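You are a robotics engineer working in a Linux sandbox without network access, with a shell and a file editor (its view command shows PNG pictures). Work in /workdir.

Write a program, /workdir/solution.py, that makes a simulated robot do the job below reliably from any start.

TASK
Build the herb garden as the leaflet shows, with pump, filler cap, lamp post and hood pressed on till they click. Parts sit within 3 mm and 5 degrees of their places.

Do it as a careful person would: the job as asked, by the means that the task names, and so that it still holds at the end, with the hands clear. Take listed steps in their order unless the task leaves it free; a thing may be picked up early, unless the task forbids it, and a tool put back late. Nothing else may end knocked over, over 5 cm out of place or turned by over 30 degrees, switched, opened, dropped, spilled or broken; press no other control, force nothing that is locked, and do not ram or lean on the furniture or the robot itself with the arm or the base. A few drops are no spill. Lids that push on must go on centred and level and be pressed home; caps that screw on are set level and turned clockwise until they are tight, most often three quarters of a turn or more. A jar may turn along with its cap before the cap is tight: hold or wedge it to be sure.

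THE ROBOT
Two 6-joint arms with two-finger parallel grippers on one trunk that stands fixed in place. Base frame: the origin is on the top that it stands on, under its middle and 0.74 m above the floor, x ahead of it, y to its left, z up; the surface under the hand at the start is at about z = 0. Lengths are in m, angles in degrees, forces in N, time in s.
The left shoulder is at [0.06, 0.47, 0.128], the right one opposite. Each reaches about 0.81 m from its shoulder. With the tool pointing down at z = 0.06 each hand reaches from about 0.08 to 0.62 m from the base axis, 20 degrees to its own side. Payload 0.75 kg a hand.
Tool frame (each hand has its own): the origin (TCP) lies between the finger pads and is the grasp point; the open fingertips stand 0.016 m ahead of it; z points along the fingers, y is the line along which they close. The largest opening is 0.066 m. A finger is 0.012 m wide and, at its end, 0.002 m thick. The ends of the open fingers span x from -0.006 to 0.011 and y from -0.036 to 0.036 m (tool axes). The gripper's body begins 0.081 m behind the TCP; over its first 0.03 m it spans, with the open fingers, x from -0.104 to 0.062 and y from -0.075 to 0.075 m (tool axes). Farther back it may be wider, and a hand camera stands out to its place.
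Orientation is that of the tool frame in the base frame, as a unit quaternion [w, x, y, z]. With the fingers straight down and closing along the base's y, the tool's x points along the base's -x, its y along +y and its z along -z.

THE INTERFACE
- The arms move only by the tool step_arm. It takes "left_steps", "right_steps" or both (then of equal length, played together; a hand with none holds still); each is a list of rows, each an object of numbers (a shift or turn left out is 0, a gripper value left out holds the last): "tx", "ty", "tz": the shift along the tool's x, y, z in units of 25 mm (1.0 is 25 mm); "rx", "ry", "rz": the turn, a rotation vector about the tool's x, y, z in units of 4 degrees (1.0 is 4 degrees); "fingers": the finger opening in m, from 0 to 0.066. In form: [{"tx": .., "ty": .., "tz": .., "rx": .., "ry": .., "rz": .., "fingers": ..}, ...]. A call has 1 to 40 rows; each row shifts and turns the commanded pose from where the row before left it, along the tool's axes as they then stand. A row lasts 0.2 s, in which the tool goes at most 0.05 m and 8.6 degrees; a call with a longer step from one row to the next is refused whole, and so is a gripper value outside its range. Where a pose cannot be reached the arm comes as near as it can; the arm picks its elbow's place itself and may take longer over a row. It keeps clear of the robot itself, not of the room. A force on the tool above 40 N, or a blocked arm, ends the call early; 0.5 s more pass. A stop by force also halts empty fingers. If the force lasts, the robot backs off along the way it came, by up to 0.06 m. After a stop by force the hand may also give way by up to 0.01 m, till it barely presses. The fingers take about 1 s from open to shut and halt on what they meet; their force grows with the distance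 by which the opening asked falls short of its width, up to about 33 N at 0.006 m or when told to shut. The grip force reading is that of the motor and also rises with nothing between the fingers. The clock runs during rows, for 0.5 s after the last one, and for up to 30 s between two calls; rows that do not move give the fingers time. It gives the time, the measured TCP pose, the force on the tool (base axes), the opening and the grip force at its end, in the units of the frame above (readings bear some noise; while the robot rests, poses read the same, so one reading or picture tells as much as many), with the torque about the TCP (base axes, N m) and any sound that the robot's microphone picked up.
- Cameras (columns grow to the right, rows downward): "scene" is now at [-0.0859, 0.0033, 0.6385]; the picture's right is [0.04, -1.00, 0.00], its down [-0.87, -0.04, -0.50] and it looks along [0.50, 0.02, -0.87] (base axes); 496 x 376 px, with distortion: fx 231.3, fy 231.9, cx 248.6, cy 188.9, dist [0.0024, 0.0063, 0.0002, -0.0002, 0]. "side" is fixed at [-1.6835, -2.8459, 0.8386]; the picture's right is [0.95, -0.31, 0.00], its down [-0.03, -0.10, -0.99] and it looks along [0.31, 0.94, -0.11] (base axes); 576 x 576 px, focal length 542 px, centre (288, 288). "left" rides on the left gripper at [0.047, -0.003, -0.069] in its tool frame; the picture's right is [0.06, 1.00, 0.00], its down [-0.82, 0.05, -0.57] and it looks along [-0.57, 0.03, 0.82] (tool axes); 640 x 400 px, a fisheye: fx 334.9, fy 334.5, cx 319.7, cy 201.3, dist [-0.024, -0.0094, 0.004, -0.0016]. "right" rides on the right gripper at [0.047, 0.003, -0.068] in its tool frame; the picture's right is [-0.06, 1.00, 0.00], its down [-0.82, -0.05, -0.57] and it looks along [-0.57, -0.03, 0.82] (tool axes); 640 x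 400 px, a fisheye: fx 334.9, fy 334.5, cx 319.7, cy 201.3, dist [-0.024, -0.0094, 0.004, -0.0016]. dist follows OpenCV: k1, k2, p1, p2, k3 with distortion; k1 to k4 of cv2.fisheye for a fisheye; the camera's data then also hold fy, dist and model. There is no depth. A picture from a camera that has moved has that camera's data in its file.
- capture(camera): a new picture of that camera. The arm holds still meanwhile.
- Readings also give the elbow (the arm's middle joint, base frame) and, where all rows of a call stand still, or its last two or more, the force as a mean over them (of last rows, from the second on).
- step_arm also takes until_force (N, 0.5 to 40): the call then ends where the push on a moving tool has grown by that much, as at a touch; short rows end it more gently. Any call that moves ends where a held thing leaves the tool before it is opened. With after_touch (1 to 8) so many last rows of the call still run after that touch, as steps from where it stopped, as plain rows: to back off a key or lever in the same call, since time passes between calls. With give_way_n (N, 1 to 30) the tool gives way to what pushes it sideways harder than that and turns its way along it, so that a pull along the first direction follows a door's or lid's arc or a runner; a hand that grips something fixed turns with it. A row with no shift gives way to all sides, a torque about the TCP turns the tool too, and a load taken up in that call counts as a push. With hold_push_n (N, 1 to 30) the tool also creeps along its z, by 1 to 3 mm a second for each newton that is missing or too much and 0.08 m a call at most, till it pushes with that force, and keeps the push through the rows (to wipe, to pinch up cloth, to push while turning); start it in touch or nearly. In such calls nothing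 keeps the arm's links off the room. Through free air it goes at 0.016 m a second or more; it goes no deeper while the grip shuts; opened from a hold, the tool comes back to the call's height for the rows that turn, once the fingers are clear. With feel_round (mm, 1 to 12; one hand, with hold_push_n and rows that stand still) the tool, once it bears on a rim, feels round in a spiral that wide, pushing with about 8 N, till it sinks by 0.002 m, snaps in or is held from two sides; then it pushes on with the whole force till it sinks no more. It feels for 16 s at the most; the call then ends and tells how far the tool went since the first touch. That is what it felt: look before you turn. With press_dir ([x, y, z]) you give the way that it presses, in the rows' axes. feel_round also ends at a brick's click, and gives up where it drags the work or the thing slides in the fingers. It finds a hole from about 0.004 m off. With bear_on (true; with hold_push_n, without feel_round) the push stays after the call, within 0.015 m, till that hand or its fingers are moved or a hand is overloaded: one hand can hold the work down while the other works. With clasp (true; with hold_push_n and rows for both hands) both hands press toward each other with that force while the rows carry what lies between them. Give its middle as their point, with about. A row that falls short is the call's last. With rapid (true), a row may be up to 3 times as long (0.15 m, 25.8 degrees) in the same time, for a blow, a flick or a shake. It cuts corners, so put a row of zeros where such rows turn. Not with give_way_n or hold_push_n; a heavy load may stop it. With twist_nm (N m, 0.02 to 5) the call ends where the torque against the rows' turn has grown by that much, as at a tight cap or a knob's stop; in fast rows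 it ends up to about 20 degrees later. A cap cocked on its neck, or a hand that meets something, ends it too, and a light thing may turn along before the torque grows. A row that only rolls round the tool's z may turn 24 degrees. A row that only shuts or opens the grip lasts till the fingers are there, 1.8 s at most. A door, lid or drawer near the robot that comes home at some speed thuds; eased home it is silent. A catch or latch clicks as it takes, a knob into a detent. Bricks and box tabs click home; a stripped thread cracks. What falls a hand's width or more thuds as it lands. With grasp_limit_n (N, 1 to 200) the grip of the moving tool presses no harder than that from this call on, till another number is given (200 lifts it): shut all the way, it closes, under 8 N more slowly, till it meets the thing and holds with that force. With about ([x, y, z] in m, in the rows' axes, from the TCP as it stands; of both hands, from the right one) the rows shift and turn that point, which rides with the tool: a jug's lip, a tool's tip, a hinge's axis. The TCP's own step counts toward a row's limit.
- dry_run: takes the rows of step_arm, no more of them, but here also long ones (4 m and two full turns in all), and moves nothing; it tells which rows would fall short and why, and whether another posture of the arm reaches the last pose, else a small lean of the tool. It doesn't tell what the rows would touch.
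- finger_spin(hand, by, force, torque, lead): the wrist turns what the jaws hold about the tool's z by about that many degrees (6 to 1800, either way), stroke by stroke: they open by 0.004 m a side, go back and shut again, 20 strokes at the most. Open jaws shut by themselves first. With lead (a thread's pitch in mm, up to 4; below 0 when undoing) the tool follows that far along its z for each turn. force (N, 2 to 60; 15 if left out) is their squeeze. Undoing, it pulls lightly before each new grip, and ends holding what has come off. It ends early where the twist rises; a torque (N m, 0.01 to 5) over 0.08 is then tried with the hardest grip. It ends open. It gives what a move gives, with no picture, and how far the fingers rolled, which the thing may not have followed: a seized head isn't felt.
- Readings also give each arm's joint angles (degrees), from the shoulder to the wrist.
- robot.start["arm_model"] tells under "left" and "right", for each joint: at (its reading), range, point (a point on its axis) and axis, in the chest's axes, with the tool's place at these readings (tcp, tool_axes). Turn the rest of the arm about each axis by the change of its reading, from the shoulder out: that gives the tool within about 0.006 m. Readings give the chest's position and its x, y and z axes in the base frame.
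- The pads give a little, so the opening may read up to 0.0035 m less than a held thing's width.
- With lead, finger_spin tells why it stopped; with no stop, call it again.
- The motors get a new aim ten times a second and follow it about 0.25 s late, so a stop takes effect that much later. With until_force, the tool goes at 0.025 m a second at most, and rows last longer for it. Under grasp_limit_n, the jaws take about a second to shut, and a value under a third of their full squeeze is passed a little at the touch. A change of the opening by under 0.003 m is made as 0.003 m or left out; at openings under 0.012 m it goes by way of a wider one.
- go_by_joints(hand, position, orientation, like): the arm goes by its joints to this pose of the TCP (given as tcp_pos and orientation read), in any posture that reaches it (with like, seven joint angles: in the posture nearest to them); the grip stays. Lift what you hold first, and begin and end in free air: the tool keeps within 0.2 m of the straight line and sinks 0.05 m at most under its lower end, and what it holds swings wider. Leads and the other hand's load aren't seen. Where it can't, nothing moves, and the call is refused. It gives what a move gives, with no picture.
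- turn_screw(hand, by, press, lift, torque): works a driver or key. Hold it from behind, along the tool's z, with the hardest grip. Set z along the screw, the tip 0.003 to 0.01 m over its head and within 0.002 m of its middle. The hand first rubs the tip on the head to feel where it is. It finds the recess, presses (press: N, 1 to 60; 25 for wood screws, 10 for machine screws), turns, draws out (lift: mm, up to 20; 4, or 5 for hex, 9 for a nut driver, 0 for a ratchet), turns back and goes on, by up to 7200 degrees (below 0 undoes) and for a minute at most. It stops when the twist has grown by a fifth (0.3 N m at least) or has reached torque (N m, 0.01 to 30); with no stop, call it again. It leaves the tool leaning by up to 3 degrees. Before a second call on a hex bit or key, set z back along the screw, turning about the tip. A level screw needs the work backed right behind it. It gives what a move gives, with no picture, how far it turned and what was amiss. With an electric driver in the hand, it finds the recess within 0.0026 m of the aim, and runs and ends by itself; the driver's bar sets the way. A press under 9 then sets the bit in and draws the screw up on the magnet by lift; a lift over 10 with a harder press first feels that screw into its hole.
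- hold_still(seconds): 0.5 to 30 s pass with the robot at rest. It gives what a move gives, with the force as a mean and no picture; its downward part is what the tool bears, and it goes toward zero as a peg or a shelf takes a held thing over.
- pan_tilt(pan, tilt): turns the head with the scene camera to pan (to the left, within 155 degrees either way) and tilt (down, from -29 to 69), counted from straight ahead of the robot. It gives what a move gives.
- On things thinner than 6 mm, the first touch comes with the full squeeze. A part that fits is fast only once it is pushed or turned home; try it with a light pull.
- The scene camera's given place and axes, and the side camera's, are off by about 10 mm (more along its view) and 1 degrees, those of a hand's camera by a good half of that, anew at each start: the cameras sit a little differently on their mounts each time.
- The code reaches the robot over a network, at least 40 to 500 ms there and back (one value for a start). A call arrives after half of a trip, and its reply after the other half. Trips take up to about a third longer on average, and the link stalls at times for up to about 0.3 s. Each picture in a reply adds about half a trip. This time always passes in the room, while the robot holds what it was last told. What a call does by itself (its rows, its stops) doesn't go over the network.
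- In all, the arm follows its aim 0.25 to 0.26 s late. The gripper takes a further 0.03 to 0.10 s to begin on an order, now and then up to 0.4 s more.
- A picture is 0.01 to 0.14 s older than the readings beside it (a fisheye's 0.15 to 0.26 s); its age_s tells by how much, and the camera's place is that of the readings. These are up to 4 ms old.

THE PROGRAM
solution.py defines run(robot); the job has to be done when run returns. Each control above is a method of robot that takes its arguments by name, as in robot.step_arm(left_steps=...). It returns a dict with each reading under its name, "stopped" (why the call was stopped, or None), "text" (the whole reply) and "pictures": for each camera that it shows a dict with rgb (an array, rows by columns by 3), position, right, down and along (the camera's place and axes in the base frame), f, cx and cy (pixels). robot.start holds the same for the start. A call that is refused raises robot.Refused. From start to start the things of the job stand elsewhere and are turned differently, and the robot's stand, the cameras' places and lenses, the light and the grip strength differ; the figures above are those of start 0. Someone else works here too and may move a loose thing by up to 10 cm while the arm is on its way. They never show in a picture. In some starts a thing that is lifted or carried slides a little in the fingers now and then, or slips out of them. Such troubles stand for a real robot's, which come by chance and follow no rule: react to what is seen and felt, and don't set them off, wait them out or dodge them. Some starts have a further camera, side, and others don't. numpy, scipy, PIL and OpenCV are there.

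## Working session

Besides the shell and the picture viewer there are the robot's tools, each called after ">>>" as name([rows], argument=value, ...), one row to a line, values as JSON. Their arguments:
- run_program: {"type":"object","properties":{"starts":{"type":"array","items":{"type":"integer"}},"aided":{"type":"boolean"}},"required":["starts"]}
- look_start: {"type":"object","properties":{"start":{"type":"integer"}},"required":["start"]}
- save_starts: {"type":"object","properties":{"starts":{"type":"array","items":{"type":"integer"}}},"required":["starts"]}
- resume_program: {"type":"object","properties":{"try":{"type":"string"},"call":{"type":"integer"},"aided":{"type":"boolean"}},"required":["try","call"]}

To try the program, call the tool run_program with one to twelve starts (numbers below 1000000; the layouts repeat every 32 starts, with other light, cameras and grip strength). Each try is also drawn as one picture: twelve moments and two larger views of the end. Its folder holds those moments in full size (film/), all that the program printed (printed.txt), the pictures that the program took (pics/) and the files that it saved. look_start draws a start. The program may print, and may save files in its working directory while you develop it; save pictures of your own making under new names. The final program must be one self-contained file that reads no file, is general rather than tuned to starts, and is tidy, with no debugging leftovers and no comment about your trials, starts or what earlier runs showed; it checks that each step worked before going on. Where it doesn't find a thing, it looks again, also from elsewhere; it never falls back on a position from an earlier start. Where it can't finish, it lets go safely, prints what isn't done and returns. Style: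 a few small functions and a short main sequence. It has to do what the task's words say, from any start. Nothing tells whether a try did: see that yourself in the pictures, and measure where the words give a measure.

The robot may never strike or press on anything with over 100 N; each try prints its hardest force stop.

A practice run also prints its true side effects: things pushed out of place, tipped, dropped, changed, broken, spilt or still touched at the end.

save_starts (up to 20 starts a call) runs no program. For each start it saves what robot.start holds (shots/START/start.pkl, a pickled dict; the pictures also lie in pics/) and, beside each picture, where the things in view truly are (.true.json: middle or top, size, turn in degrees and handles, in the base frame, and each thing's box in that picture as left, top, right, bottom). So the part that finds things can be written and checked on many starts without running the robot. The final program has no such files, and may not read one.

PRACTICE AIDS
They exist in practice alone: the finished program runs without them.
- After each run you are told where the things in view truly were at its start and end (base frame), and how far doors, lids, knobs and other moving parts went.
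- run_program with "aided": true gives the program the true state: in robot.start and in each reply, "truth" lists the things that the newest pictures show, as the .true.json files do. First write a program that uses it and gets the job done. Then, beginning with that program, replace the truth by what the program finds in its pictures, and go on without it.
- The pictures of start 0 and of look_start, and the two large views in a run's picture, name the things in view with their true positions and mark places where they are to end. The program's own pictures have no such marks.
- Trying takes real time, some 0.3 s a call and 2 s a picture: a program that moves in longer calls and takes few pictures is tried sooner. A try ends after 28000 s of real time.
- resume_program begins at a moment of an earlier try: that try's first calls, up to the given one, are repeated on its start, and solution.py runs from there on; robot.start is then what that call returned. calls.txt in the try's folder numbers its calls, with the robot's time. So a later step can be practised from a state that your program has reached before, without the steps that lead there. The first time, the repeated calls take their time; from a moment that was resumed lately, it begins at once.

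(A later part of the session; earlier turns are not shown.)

>>> run_program(starts=[211,212,213,214,215,216,217,218,219,221,222,223])

```text
start 211: the program ran to its end; ended at 1073 s after 569 calls; force stops 0; side effects: none; picture: runs/031_start211/film.png
truly, at the start (base frame, m): level float middle [0.411, 0.299, 0.06], turned -90.0 degrees; pot deck middle [0.44, -0.001, 0.033], turned -90.0 degrees; net pot middle [0.143, 0.213, 0.019], turned 86.0 degrees; seed plug middle [0.483, 0.211, 0.045], turned -86.0 degrees; seedling dome middle [0.169, -0.216, 0.03], turned -110.0 degrees; net pot middle [0.32, 0.296, 0.042], turned -27.0 degrees; seed plug middle [0.302, 0.462, 0.013], turned -15.0 degrees; seedling dome middle [0.305, -0.211, 0.036], turned -90.0 degrees; net pot middle [0.284, 0.217, 0.042], turned -179.0 degrees; seed plug middle [0.223, 0.472, 0.013], turned 10.0 degrees; seedling dome middle [0.387, -0.211, 0.036], turned -90.0 degrees; net pot middle [0.39, 0.25, 0.042], turned -5.0 degrees; seed plug middle [0.426, 0.463, 0.013], turned -16.0 degrees; seedling dome middle [0.469, -0.211, 0.036], turned -90.0 degrees; water pump middle [0.503, 0.353, 0.031], turned -8.0 degrees; filler cap middle [0.47, 0.281, 0.023], turned -61.0 degrees
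truly, at the end (base frame, m): level float middle [0.213, -0.001, 0.066], turned -128.0 degrees; pot deck middle [0.256, -0.001, 0.1], turned -90.0 degrees; net pot middle [0.256, 0.117, 0.081], turned 125.0 degrees; seed plug middle [0.257, -0.119, 0.088], turned -80.0 degrees; seedling dome middle [0.256, -0.12, 0.115], turned 172.0 degrees; net pot middle [0.256, 0.055, 0.081], turned -99.0 degrees; seed plug middle [0.257, 0.117, 0.088], turned 56.0 degrees; seedling dome middle [0.256, 0.116, 0.115], turned -161.0 degrees; net pot middle [0.256, -0.119, 0.081], turned -136.0 degrees; seed plug middle [0.256, -0.057, 0.088], turned 149.0 degrees; seedling dome middle [0.256, 0.055, 0.115], turned 8.0 degrees; net pot middle [0.257, -0.056, 0.081], turned -20.0 degrees; seed plug middle [0.255, 0.056, 0.088], turned 180.0 degrees; seedling dome middle [0.256, -0.057, 0.115], turned 91.0 degrees; water pump middle [0.271, -0.001, 0.045], turned 90.0 degrees; filler cap middle [0.256, -0.001, 0.113], turned 71.0 degrees
The herb garden is built.

start 212: the program ran to its end; ended at 1254 s after 677 calls; force stops 0; side effects: none; picture: runs/031_start212/film.png
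truly, at the start (base frame, m): level float middle [0.411, 0.299, 0.06], turned -90.0 degrees; pot deck middle [0.44, -0.001, 0.033], turned -90.0 degrees; net pot middle [0.245, 0.373, 0.042], turned 84.0 degrees; seed plug middle [0.23, 0.298, 0.045], turned 73.0 degrees; seedling dome middle [0.19, -0.206, 0.036], turned 60.0 degrees; net pot middle [0.311, 0.456, 0.019], turned -8.0 degrees; seed plug middle [0.45, 0.28, 0.045], turned -82.0 degrees; seedling dome middle [0.305, -0.211, 0.036], turned -90.0 degrees; net pot middle [0.33, 0.248, 0.042], turned -39.0 degrees; seed plug middle [0.256, 0.208, 0.045], turned 101.0 degrees; seedling dome middle [0.387, -0.211, 0.036], turned -90.0 degrees; net pot middle [0.505, 0.342, 0.042], turned -33.0 degrees; seed plug middle [0.421, 0.409, 0.045], turned 104.0 degrees; seedling dome middle [0.523, -0.276, 0.03], turned 172.0 degrees; water pump middle [0.492, 0.416, 0.031], turned -5.0 degrees; filler cap middle [0.179, 0.387, 0.019], turned 88.0 degrees
truly, at the end (base frame, m): level float middle [0.213, -0.001, 0.066], turned -68.0 degrees; pot deck middle [0.255, -0.001, 0.1], turned -90.0 degrees; net pot middle [0.256, -0.057, 0.081], turned 158.0 degrees; seed plug middle [0.257, -0.058, 0.088], turned -72.0 degrees; seedling dome middle [0.256, 0.117, 0.115], turned 16.0 degrees; net pot middle [0.255, 0.117, 0.081], turned 80.0 degrees; seed plug middle [0.256, 0.055, 0.088], turned -159.0 degrees; seedling dome middle [0.256, 0.054, 0.115], turned -141.0 degrees; net pot middle [0.256, -0.119, 0.081], turned 31.0 degrees; seed plug middle [0.256, -0.119, 0.088], turned 151.0 degrees; seedling dome middle [0.256, -0.058, 0.115], turned -53.0 degrees; net pot middle [0.256, 0.054, 0.081], turned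 -99.0 degrees; seed plug middle [0.256, 0.117, 0.088], turned -15.0 degrees; seedling dome middle [0.256, -0.119, 0.115], turned -69.0 degrees; filler cap middle [0.255, -0.001, 0.113], turned 151.0 degrees; lamp post middle [0.332, 0.0, 0.191], turned 91.0 degrees
The herb garden is built.

start 213: the program ran to its end; ended at 1195 s after 665 calls; force stops 0; side effects: none; picture: runs/031_start213/film.png
truly, at the start (base frame, m): level float middle [0.411, 0.299, 0.06], turned -90.0 degrees; pot deck middle [0.44, -0.001, 0.033], turned -90.0 degrees; net pot middle [0.287, 0.456, 0.019], turned 2.0 degrees; seed plug middle [0.473, 0.315, 0.045], turned 9.0 degrees; seedling dome middle [0.223, -0.211, 0.036], turned -90.0 degrees; net pot middle [0.217, 0.321, 0.042], turned -104.0 degrees; seed plug middle [0.47, 0.255, 0.045], turned 174.0 degrees; seedling dome middle [0.305, -0.211, 0.036], turned -90.0 degrees; net pot middle [0.305, 0.234, 0.042], turned -2.0 degrees; seed plug middle [0.476, 0.425, 0.045], turned 16.0 degrees; seedling dome middle [0.387, -0.211, 0.036], turned -90.0 degrees; net pot middle [0.39, 0.234, 0.042], turned 145.0 degrees; seed plug middle [0.473, 0.197, 0.045], turned -175.0 degrees; seedling dome middle [0.484, -0.221, 0.036], turned 6.0 degrees; water pump middle [0.392, 0.48, 0.023], turned -8.0 degrees; filler cap middle [0.359, 0.371, 0.023], turned -143.0 degrees
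truly, at the end (base frame, m): level float middle [0.213, -0.001, 0.066], turned -58.0 degrees; pot deck middle [0.256, -0.001, 0.1], turned -90.0 degrees; net pot middle [0.256, 0.116, 0.081], turned 101.0 degrees; seed plug middle [0.257, 0.055, 0.088], turned -105.0 degrees; seedling dome middle [0.257, 0.117, 0.115], turned -153.0 degrees; net pot middle [0.256, 0.055, 0.081], turned -14.0 degrees; seed plug middle [0.257, -0.056, 0.088], turned 174.0 degrees; seedling dome middle [0.256, 0.055, 0.115], turned -147.0 degrees; net pot middle [0.256, -0.119, 0.081], turned 79.0 degrees; seed plug middle [0.255, 0.117, 0.088], turned -168.0 degrees; seedling dome middle [0.257, -0.057, 0.115], turned -61.0 degrees; net pot middle [0.257, -0.057, 0.081], turned -144.0 degrees; seed plug middle [0.256, -0.118, 0.088], turned 39.0 degrees; seedling dome middle [0.256, -0.12, 0.115], turned -14.0 degrees; water pump middle [0.271, -0.001, 0.045], turned -89.0 degrees; filler cap middle [0.256, -0.001, 0.113], turned 28.0 degrees
Trying again: the pot is not to be seen where it was
The herb garden is built.

start 214: the program ran to its end; ended at 1066 s after 563 calls; force stops 0; side effects: none; picture: runs/031_start214/film.png
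truly, at the start (base frame, m): level float middle [0.411, 0.299, 0.06], turned -90.0 degrees; pot deck middle [0.44, -0.001, 0.033], turned -90.0 degrees; net pot middle [0.244, 0.423, 0.042], turned -127.0 degrees; seed plug middle [0.31, 0.375, 0.045], turned -27.0 degrees; seedling dome middle [0.199, -0.215, 0.036], turned -96.0 degrees; net pot middle [0.19, 0.275, 0.042], turned 101.0 degrees; seed plug middle [0.497, 0.228, 0.045], turned 101.0 degrees; seedling dome middle [0.305, -0.211, 0.036], turned -90.0 degrees; net pot middle [0.321, 0.219, 0.042], turned -90.0 degrees; seed plug middle [0.41, 0.354, 0.045], turned 125.0 degrees; seedling dome middle [0.387, -0.211, 0.036], turned -90.0 degrees; net pot middle [0.343, 0.307, 0.042], turned -56.0 degrees; seed plug middle [0.268, 0.297, 0.045], turned 11.0 degrees; seedling dome middle [0.469, -0.211, 0.036], turned -90.0 degrees; water pump middle [0.426, 0.194, 0.031], turned -21.0 degrees; filler cap middle [0.494, 0.313, 0.023], turned -132.0 degrees
truly, at the end (base frame, m): level float middle [0.213, 0.0, 0.066], turned -50.0 degrees; pot deck middle [0.255, -0.001, 0.1], turned -90.0 degrees; net pot middle [0.256, 0.117, 0.081], turned 122.0 degrees; seed plug middle [0.256, 0.054, 0.088], turned -105.0 degrees; seedling dome middle [0.256, 0.055, 0.115], turned -129.0 degrees; net pot middle [0.256, -0.057, 0.081], turned -85.0 degrees; seed plug middle [0.255, -0.056, 0.088], turned 90.0 degrees; seedling dome middle [0.256, 0.117, 0.115], turned -174.0 degrees; net pot middle [0.256, -0.118, 0.081], turned -33.0 degrees; seed plug middle [0.255, 0.117, 0.088], turned 32.0 degrees; seedling dome middle [0.256, -0.057, 0.115], turned 10.0 degrees; net pot middle [0.256, 0.055, 0.081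], turned -103.0 degrees; seed plug middle [0.256, -0.118, 0.088], turned 89.0 degrees; seedling dome middle [0.256, -0.119, 0.115], turned -99.0 degrees; water pump middle [0.271, -0.001, 0.045], turned -90.0 degrees; filler cap middle [0.255, -0.001, 0.113], turned -171.0 degrees
The herb garden is built.

start 215: the program ran to its end; ended at 1634 s after 723 calls; force stops 0; side effects: none; picture: runs/031_start215/film.png
truly, at the start (base frame, m): level float middle [0.411, 0.299, 0.06], turned -90.0 degrees; pot deck middle [0.44, -0.001, 0.033], turned -90.0 degrees; net pot middle [0.197, 0.232, 0.042], turned 84.0 degrees; seed plug middle [0.394, 0.46, 0.013], turned 169.0 degrees; seedling dome middle [0.223, -0.211, 0.036], turned -90.0 degrees; net pot middle [0.236, 0.299, 0.042], turned -90.0 degrees; seed plug middle [0.141, 0.29, 0.013], turned 90.0 degrees; seedling dome middle [0.305, -0.211, 0.036], turned -90.0 degrees; net pot middle [0.604, 0.317, 0.026], turned 83.0 degrees; seed plug middle [0.35, 0.354, 0.045], turned 173.0 degrees; seedling dome middle [0.387, -0.211, 0.036], turned -90.0 degrees; net pot middle [0.321, 0.299, 0.042], turned -90.0 degrees; seed plug middle [0.427, 0.352, 0.045], turned 134.0 degrees; seedling dome middle [0.469, -0.211, 0.036], turned -90.0 degrees; water pump middle [0.508, 0.391, 0.031], turned 72.0 degrees; filler cap middle [0.273, 0.234, 0.023], turned 122.0 degrees
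truly, at the end (base frame, m): level float middle [0.213, -0.001, 0.066], turned -113.0 degrees; pot deck middle [0.256, 0.0, 0.1], turned -90.0 degrees; net pot middle [0.256, -0.119, 0.081], turned 150.0 degrees; seed plug middle [0.255, 0.116, 0.088], turned 105.0 degrees; seedling dome middle [0.256, 0.116, 0.115], turned -125.0 degrees; net pot middle [0.256, -0.057, 0.081], turned 12.0 degrees; seed plug middle [0.256, -0.056, 0.088], turned 133.0 degrees; seedling dome middle [0.256, 0.055, 0.115], turned -139.0 degrees; net pot middle [0.255, 0.117, 0.081], turned 61.0 degrees; seed plug middle [0.257, 0.056, 0.088], turned 68.0 degrees; seedling dome middle [0.256, -0.057, 0.115], turned 86.0 degrees; net pot middle [0.256, 0.055, 0.081], turned -47.0 degrees; seed plug middle [0.256, -0.119, 0.088], turned -76.0 degrees; seedling dome middle [0.256, -0.12, 0.115], turned -42.0 degrees; water pump middle [0.271, -0.001, 0.045], turned -90.0 degrees; filler cap middle [0.256, 0.0, 0.113], turned 3.0 degrees
Trying again: the plug is not to be seen where it was
Trying again: out of reach
Trying again: out of reach
The herb garden is built.

start 216: the program ran to its end; ended at 1113 s after 625 calls; force stops 0; side effects: none; picture: runs/031_start216/film.png
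truly, at the start (base frame, m): level float middle [0.411, 0.299, 0.06], turned -90.0 degrees; pot deck middle [0.44, -0.001, 0.033], turned -90.0 degrees; net pot middle [0.236, 0.219, 0.042], turned -90.0 degrees; seed plug middle [0.232, 0.361, 0.045], turned 133.0 degrees; seedling dome middle [0.223, -0.211, 0.036], turned -90.0 degrees; net pot middle [0.355, 0.214, 0.042], turned -44.0 degrees; seed plug middle [0.333, 0.462, 0.013], turned 3.0 degrees; seedling dome middle [0.305, -0.211, 0.036], turned -90.0 degrees; net pot middle [0.456, 0.223, 0.042], turned -117.0 degrees; seed plug middle [0.206, 0.284, 0.045], turned -140.0 degrees; seedling dome middle [0.387, -0.211, 0.036], turned -90.0 degrees; net pot middle [0.3, 0.375, 0.042], turned 160.0 degrees; seed plug middle [0.256, 0.472, 0.013], turned -164.0 degrees; seedling dome middle [0.481, -0.207, 0.036], turned -8.0 degrees; water pump middle [0.424, 0.375, 0.031], turned -67.0 degrees; filler cap middle [0.479, 0.297, 0.023], turned 156.0 degrees
truly, at the end (base frame, m): level float middle [0.213, -0.001, 0.066], turned -56.0 degrees; pot deck middle [0.256, -0.001, 0.1], turned -90.0 degrees; net pot middle [0.255, -0.119, 0.081], turned -5.0 degrees; seed plug middle [0.256, -0.057, 0.088], turned -166.0 degrees; seedling dome middle [0.256, 0.117, 0.115], turned -143.0 degrees; net pot middle [0.255, -0.057, 0.081], turned 33.0 degrees; seed plug middle [0.256, 0.117, 0.088], turned 60.0 degrees; seedling dome middle [0.256, 0.054, 0.115], turned -147.0 degrees; net pot middle [0.256, 0.054, 0.081], turned 173.0 degrees; seed plug middle [0.255, -0.119, 0.088], turned 85.0 degrees; seedling dome middle [0.256, -0.058, 0.115], turned -136.0 degrees; net pot middle [0.257, 0.116, 0.081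], turned 75.0 degrees; seed plug middle [0.257, 0.053, 0.088], turned 0.0 degrees; seedling dome middle [0.256, -0.12, 0.115], turned -23.0 degrees; filler cap middle [0.256, -0.001, 0.113], turned -52.0 degrees; lamp post middle [0.332, -0.001, 0.191], turned 91.0 degrees
Trying again: the left arm did not arrive (stopped in row 10 (left hand): the held thing left the tool; the commanded pose is now the measured one)
The herb garden is built.

start 217: the program ran to its end; ended at 1177 s after 616 calls; force stops 0; side effects: none; picture: runs/031_start217/film.png
truly, at the start (base frame, m): level float middle [0.411, 0.299, 0.06], turned -90.0 degrees; pot deck middle [0.44, -0.001, 0.033], turned -90.0 degrees; net pot middle [0.257, 0.24, 0.042], turned -86.0 degrees; seed plug middle [0.429, 0.407, 0.045], turned 57.0 degrees; seedling dome middle [0.223, -0.211, 0.036], turned -90.0 degrees; net pot middle [0.216, 0.311, 0.042], turned -121.0 degrees; seed plug middle [0.367, 0.377, 0.045], turned 8.0 degrees; seedling dome middle [0.296, -0.204, 0.036], turned -70.0 degrees; net pot middle [0.321, 0.219, 0.042], turned -90.0 degrees; seed plug middle [0.492, 0.374, 0.045], turned 108.0 degrees; seedling dome middle [0.387, -0.211, 0.036], turned -90.0 degrees; net pot middle [0.49, 0.261, 0.042], turned 164.0 degrees; seed plug middle [0.37, 0.426, 0.045], turned 117.0 degrees; seedling dome middle [0.469, -0.211, 0.036], turned -90.0 degrees; water pump middle [0.304, 0.372, 0.031], turned 88.0 degrees; filler cap middle [0.399, 0.237, 0.023], turned -65.0 degrees
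truly, at the end (base frame, m): level float middle [0.213, 0.0, 0.066], turned -61.0 degrees; pot deck middle [0.256, 0.0, 0.1], turned -90.0 degrees; net pot middle [0.256, -0.056, 0.081], turned -78.0 degrees; seed plug middle [0.255, 0.116, 0.088], turned -83.0 degrees; seedling dome middle [0.256, 0.056, 0.115], turned -99.0 degrees; net pot middle [0.256, 0.055, 0.081], turned -18.0 degrees; seed plug middle [0.256, -0.119, 0.088], turned -125.0 degrees; seedling dome middle [0.256, 0.117, 0.115], turned -107.0 degrees; net pot middle [0.256, -0.119, 0.081], turned -5.0 degrees; seed plug middle [0.257, -0.057, 0.088], turned -125.0 degrees; seedling dome middle [0.256, -0.057, 0.115], turned 21.0 degrees; net pot middle [0.256, 0.117, 0.081], turned 73.0 degrees; seed plug middle [0.256, 0.055, 0.088], turned 17.0 degrees; seedling dome middle [0.256, -0.119, 0.115], turned -55.0 degrees; filler cap middle [0.256, 0.0, 0.113], turned 54.0 degrees; lamp post middle [0.332, -0.001, 0.191], turned 90.0 degrees
Trying again: the left arm did not arrive (stopped in row 8 (left hand): the held thing left the tool; the commanded pose is now the measured one)
The herb garden is built.

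start 218: the program ran to its end; ended at 1580 s after 737 calls; force stops 0; side effects: none; picture: runs/031_start218/film.png
truly, at the start (base frame, m): level float middle [0.411, 0.299, 0.06], turned -90.0 degrees; pot deck middle [0.44, -0.001, 0.033], turned -90.0 degrees; net pot middle [0.202, 0.2, 0.042], turned -98.0 degrees; seed plug middle [0.358, 0.462, 0.013], turned -1.0 degrees; seedling dome middle [0.233, -0.223, 0.036], turned -91.0 degrees; net pot middle [0.093, 0.285, 0.026], turned -7.0 degrees; seed plug middle [0.261, 0.4, 0.045], turned -31.0 degrees; seedling dome middle [0.305, -0.211, 0.036], turned -90.0 degrees; net pot middle [0.331, 0.215, 0.042], turned 125.0 degrees; seed plug middle [0.433, 0.416, 0.045], turned 149.0 degrees; seedling dome middle [0.387, -0.211, 0.036], turned -90.0 degrees; net pot middle [0.315, 0.315, 0.042], turned -84.0 degrees; seed plug middle [0.459, 0.34, 0.045], turned 137.0 degrees; seedling dome middle [0.469, -0.211, 0.036], turned -90.0 degrees; water pump middle [0.2, 0.354, 0.031], turned -126.0 degrees; filler cap middle [0.482, 0.244, 0.023], turned -17.0 degrees
truly, at the end (base frame, m): level float middle [0.214, -0.001, 0.066], turned -62.0 degrees; pot deck middle [0.257, -0.001, 0.1], turned -90.0 degrees; net pot middle [0.256, -0.119, 0.081], turned -57.0 degrees; seed plug middle [0.256, 0.116, 0.088], turned -100.0 degrees; seedling dome middle [0.256, 0.055, 0.115], turned -152.0 degrees; net pot middle [0.256, 0.117, 0.081], turned 59.0 degrees; seed plug middle [0.257, -0.057, 0.088], turned 120.0 degrees; seedling dome middle [0.256, 0.116, 0.115], turned -171.0 degrees; net pot middle [0.257, -0.056, 0.081], turned 172.0 degrees; seed plug middle [0.257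, 0.056, 0.088], turned 36.0 degrees; seedling dome middle [0.257, -0.057, 0.115], turned 73.0 degrees; net pot middle [0.256, 0.056, 0.081], turned -106.0 degrees; seed plug middle [0.257, -0.118, 0.088], turned 152.0 degrees; seedling dome middle [0.256, -0.12, 0.115], turned -40.0 degrees; filler cap middle [0.257, -0.001, 0.113], turned -46.0 degrees; lamp post middle [0.332, -0.001, 0.191], turned 90.0 degrees
Trying again: the pump did not come along
Trying again: the deck is not to be seen where it was
The herb garden is built.

start 219: the program ran to its end; ended at 1015 s after 554 calls; force stops 0; side effects: none; picture: runs/031_start219/film.png
truly, at the start (base frame, m): level float middle [0.411, 0.299, 0.06], turned -90.0 degrees; pot deck middle [0.44, -0.001, 0.033], turned -90.0 degrees; net pot middle [0.236, 0.219, 0.042], turned -90.0 degrees; seed plug middle [0.453, 0.428, 0.045], turned -168.0 degrees; seedling dome middle [0.223, -0.211, 0.036], turned -90.0 degrees; net pot middle [0.286, 0.388, 0.042], turned -177.0 degrees; seed plug middle [0.542, 0.343, 0.013], turned 92.0 degrees; seedling dome middle [0.305, -0.211, 0.036], turned -90.0 degrees; net pot middle [0.28, 0.325, 0.042], turned 88.0 degrees; seed plug middle [0.504, 0.402, 0.045], turned 19.0 degrees; seedling dome middle [0.387, -0.211, 0.036], turned -90.0 degrees; net pot middle [0.19, 0.298, 0.042], turned -14.0 degrees; seed plug middle [0.386, 0.37, 0.045], turned 178.0 degrees; seedling dome middle [0.469, -0.211, 0.036], turned -90.0 degrees; water pump middle [0.411, 0.191, 0.031], turned -162.0 degrees; filler cap middle [0.349, 0.221, 0.023], turned -148.0 degrees
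truly, at the end (base frame, m): level float middle [0.213, 0.001, 0.066], turned -67.0 degrees; pot deck middle [0.255, 0.0, 0.1], turned -90.0 degrees; net pot middle [0.255, -0.118, 0.081], turned -27.0 degrees; seed plug middle [0.255, 0.055, 0.088], turned 126.0 degrees; seedling dome middle [0.255, 0.117, 0.115], turned -105.0 degrees; net pot middle [0.255, 0.118, 0.081], turned 111.0 degrees; seed plug middle [0.255, 0.119, 0.088], turned -29.0 degrees; seedling dome middle [0.256, 0.055, 0.115], turned -153.0 degrees; net pot middle [0.255, 0.055, 0.081], turned 99.0 degrees; seed plug middle [0.255, -0.057, 0.088], turned -14.0 degrees; seedling dome middle [0.255, -0.057, 0.115], turned 37.0 degrees; net pot middle [0.255, -0.057, 0.081], turned 124.0 degrees; seed plug middle [0.256, -0.118, 0.088], turned -131.0 degrees; seedling dome middle [0.256, -0.119, 0.115], turned -35.0 degrees; filler cap middle [0.255, 0.0, 0.113], turned 173.0 degrees; lamp post middle [0.331, 0.001, 0.191], turned 90.0 degrees
The herb garden is built.

start 221: the program ran to its end; ended at 1305 s after 623 calls; force stops 0; side effects: none; picture: runs/031_start221/film.png
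truly, at the start (base frame, m): level float middle [0.411, 0.299, 0.06], turned -90.0 degrees; pot deck middle [0.44, -0.001, 0.033], turned -90.0 degrees; net pot middle [0.223, 0.529, 0.026], turned 104.0 degrees; seed plug middle [0.469, 0.204, 0.045], turned -70.0 degrees; seedling dome middle [0.211, -0.211, 0.036], turned -124.0 degrees; net pot middle [0.224, 0.363, 0.042], turned -21.0 degrees; seed plug middle [0.5, 0.426, 0.045], turned -31.0 degrees; seedling dome middle [0.305, -0.211, 0.036], turned -90.0 degrees; net pot middle [0.431, 0.377, 0.042], turned 114.0 degrees; seed plug middle [0.316, 0.381, 0.045], turned -21.0 degrees; seedling dome middle [0.381, -0.2, 0.036], turned -179.0 degrees; net pot middle [0.329, 0.315, 0.042], turned -103.0 degrees; seed plug middle [0.293, 0.475, 0.013], turned 6.0 degrees; seedling dome middle [0.469, -0.211, 0.036], turned -90.0 degrees; water pump middle [0.331, 0.231, 0.031], turned -49.0 degrees; filler cap middle [0.494, 0.317, 0.023], turned -90.0 degrees
truly, at the end (base frame, m): level float middle [0.214, -0.002, 0.066], turned -62.0 degrees; pot deck middle [0.256, -0.002, 0.1], turned -90.0 degrees; net pot middle [0.256, 0.117, 0.081], turned -75.0 degrees; seed plug middle [0.255, -0.118, 0.088], turned -39.0 degrees; seedling dome middle [0.255, 0.116, 0.115], turned -163.0 degrees; net pot middle [0.256, -0.057, 0.081], turned 35.0 degrees; seed plug middle [0.256, 0.054, 0.088], turned 137.0 degrees; seedling dome middle [0.256, 0.055, 0.115], turned -129.0 degrees; net pot middle [0.256, 0.055, 0.081], turned 25.0 degrees; seed plug middle [0.255, -0.057, 0.088], turned 50.0 degrees; seedling dome middle [0.256, -0.058, 0.115], turned -78.0 degrees; net pot middle [0.256, -0.119, 0.081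], turned 114.0 degrees; seed plug middle [0.256, 0.116, 0.088], turned -62.0 degrees; seedling dome middle [0.256, -0.12, 0.115], turned -22.0 degrees; filler cap middle [0.256, -0.002, 0.113], turned 50.0 degrees; lamp post middle [0.332, -0.003, 0.191], turned 90.0 degrees
The herb garden is built.

start 222: the program ran to its end; ended at 1394 s after 624 calls; force stops 0; side effects: none; picture: runs/031_start222/film.png
truly, at the start (base frame, m): level float middle [0.411, 0.299, 0.06], turned -90.0 degrees; pot deck middle [0.44, -0.001, 0.033], turned -90.0 degrees; net pot middle [0.253, 0.323, 0.042], turned -4.0 degrees; seed plug middle [0.196, 0.357, 0.045], turned 81.0 degrees; seedling dome middle [0.223, -0.211, 0.036], turned -90.0 degrees; net pot middle [0.37, 0.228, 0.042], turned 76.0 degrees; seed plug middle [0.191, 0.297, 0.045], turned -17.0 degrees; seedling dome middle [0.305, -0.211, 0.036], turned -90.0 degrees; net pot middle [0.442, 0.194, 0.042], turned -102.0 degrees; seed plug middle [0.269, 0.41, 0.045], turned 98.0 degrees; seedling dome middle [0.387, -0.211, 0.036], turned -90.0 degrees; net pot middle [0.342, 0.319, 0.042], turned 148.0 degrees; seed plug middle [0.405, 0.397, 0.045], turned 136.0 degrees; seedling dome middle [0.488, -0.207, 0.036], turned -178.0 degrees; water pump middle [0.498, 0.322, 0.031], turned 41.0 degrees; filler cap middle [0.474, 0.259, 0.023], turned -90.0 degrees
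truly, at the end (base frame, m): level float middle [0.213, 0.0, 0.066], turned -65.0 degrees; pot deck middle [0.256, 0.0, 0.1], turned -90.0 degrees; net pot middle [0.256, 0.117, 0.081], turned -90.0 degrees; seed plug middle [0.256, -0.057, 0.088], turned 109.0 degrees; seedling dome middle [0.255, 0.117, 0.115], turned -113.0 degrees; net pot middle [0.256, -0.057, 0.081], turned 131.0 degrees; seed plug middle [0.257, -0.119, 0.088], turned -150.0 degrees; seedling dome middle [0.256, 0.056, 0.115], turned -159.0 degrees; net pot middle [0.256, -0.119, 0.081], turned -165.0 degrees; seed plug middle [0.255, 0.055, 0.088], turned -13.0 degrees; seedling dome middle [0.256, -0.057, 0.115], turned 11.0 degrees; net pot middle [0.256, 0.055, 0.081], turned 167.0 degrees; seed plug middle [0.255, 0.117, 0.088], turned 97.0 degrees; seedling dome middle [0.256, -0.119, 0.115], turned -47.0 degrees; water pump middle [0.27, 0.0, 0.045], turned -90.0 degrees; filler cap middle [0.256, 0.0, 0.113], turned 90.0 degrees
Trying again: the left arm did not arrive (stopped in row 12 (left hand): the held thing left the tool; the commanded pose is now the measured one)
Trying again: the left arm did not arrive (stopped in row 8 (left hand): the held thing left the tool; the commanded pose is now the measured one)
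The herb garden is built.

start 223: the program ran to its end; ended at 1245 s after 592 calls; force stops 0; side effects: none; picture: runs/031_start223/film.png
truly, at the start (base frame, m): level float middle [0.411, 0.299, 0.06], turned -90.0 degrees; pot deck middle [0.44, -0.001, 0.033], turned -90.0 degrees; net pot middle [0.159, 0.264, 0.019], turned 99.0 degrees; seed plug middle [0.493, 0.256, 0.045], turned -92.0 degrees; seedling dome middle [0.223, -0.211, 0.036], turned -90.0 degrees; net pot middle [0.275, 0.46, 0.02], turned 146.0 degrees; seed plug middle [0.487, 0.428, 0.045], turned -16.0 degrees; seedling dome middle [0.305, -0.211, 0.036], turned -90.0 degrees; net pot middle [0.331, 0.224, 0.042], turned 162.0 degrees; seed plug middle [0.463, 0.205, 0.045], turned 133.0 degrees; seedling dome middle [0.387, -0.211, 0.036], turned -90.0 degrees; net pot middle [0.411, 0.382, 0.042], turned 177.0 degrees; seed plug middle [0.364, 0.474, 0.013], turned 178.0 degrees; seedling dome middle [0.469, -0.211, 0.036], turned -90.0 degrees; water pump middle [0.467, 0.324, 0.031], turned 12.0 degrees; filler cap middle [0.285, 0.362, 0.023], turned 60.0 degrees
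truly, at the end (base frame, m): pot deck middle [0.255, 0.0, 0.1], turned -90.0 degrees; net pot middle [0.256, 0.055, 0.081], turned 164.0 degrees; seed plug middle [0.255, -0.056, 0.088], turned -83.0 degrees; seedling dome middle [0.255, 0.117, 0.115], turned -116.0 degrees; net pot middle [0.255, 0.117, 0.081], turned -111.0 degrees; seed plug middle [0.256, 0.055, 0.088], turned -88.0 degrees; seedling dome middle [0.256, 0.056, 0.115], turned -154.0 degrees; net pot middle [0.256, -0.118, 0.081], turned -143.0 degrees; seed plug middle [0.255, -0.118, 0.088], turned 28.0 degrees; seedling dome middle [0.255, -0.056, 0.115], turned -12.0 degrees; net pot middle [0.255, -0.056, 0.081], turned -135.0 degrees; seed plug middle [0.254, 0.118, 0.088], turned 76.0 degrees; seedling dome middle [0.256, -0.118, 0.115], turned -15.0 degrees; filler cap middle [0.255, 0.0, 0.113], turned -160.0 degrees; lamp post middle [0.331, 0.001, 0.191], turned 89.0 degrees; lamp hood middle [0.287, 0.0, 0.31], turned -90.0 degrees
Trying again: the plug is not to be seen where it was
The herb garden is built.
```

```bash
cd /workdir && cat dev/ends.py && python dev/ends.py 4 '031_*'
```

```text
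import sys,glob,cv2,numpy as np
ims=[]
for r in sys.argv[2:]:
    for d in sorted(glob.glob('/workdir/runs/'+r)):
        f=sorted(glob.glob(d+'/film/*'))
        im=cv2.imread(d+'/film.png'); h=im.shape[0]; f=[x for x in f if 'scene' in x] or f
        im=cv2.imread(f[-1]); im=im[20:330,40:460]; cv2.putText(im,d.split('/')[-1],(5,18),0,0.55,(0,255,255),2); ims.append(im)
c=int(sys.argv[1])
while len(ims)%c: ims.append(ims[0]*0)
cv2.imwrite('/workdir/tmp/b.png',np.vstack([np.hstack(ims[i:i+c]) for i in range(0,len(ims),c)]))
```

View /workdir/tmp/b.png

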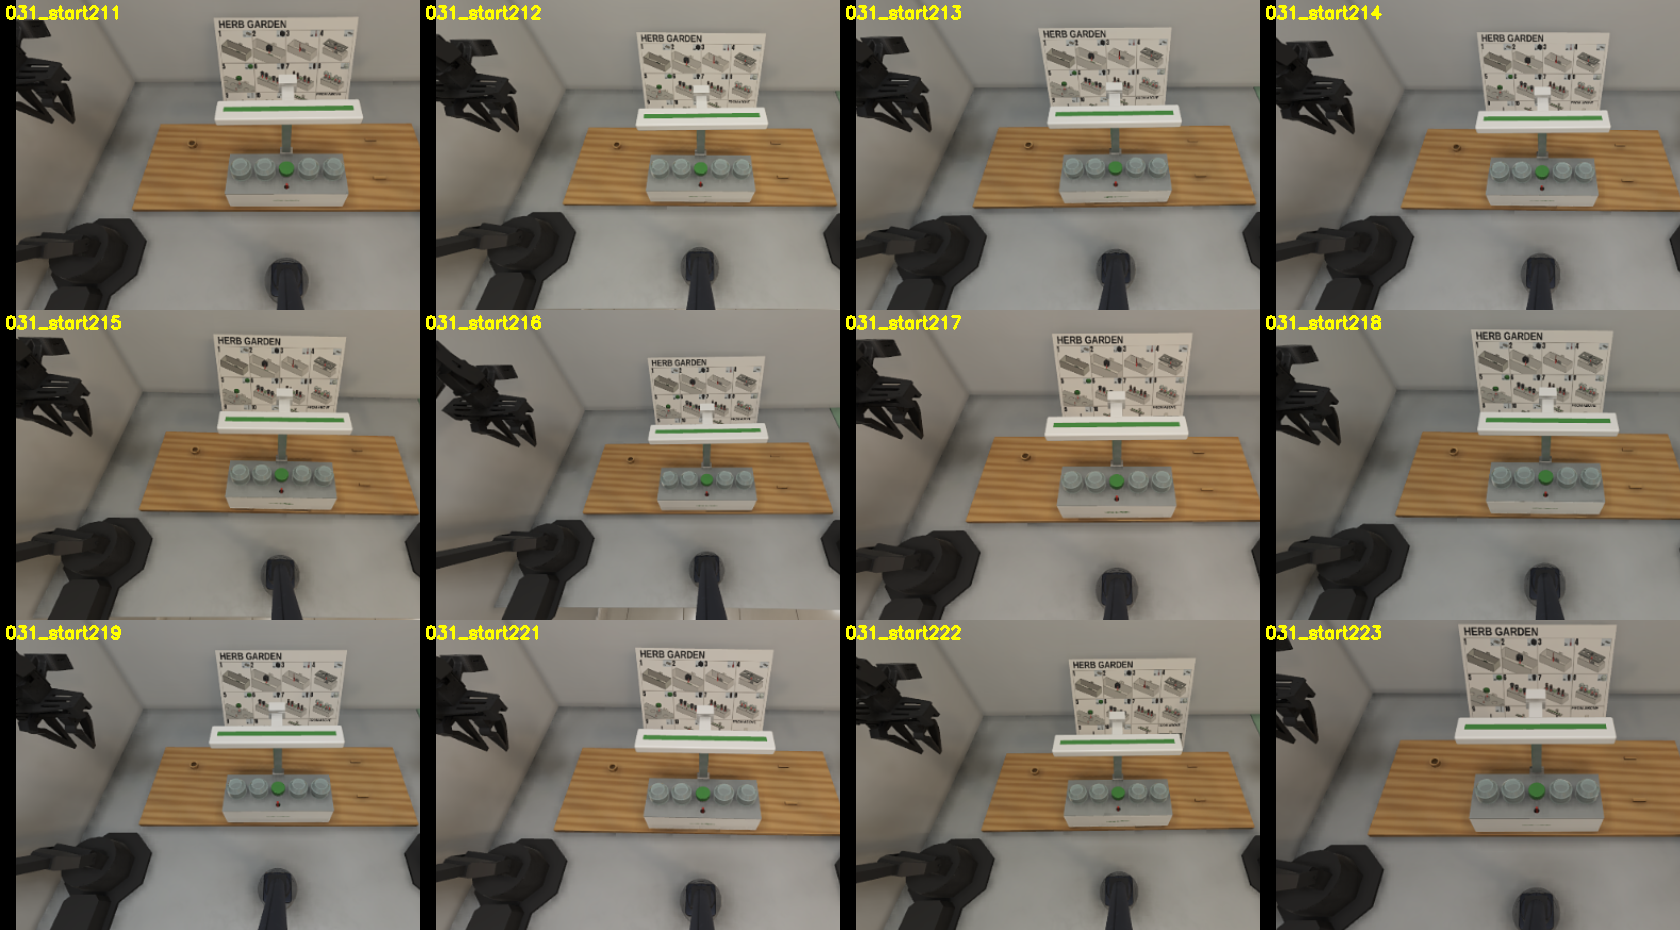

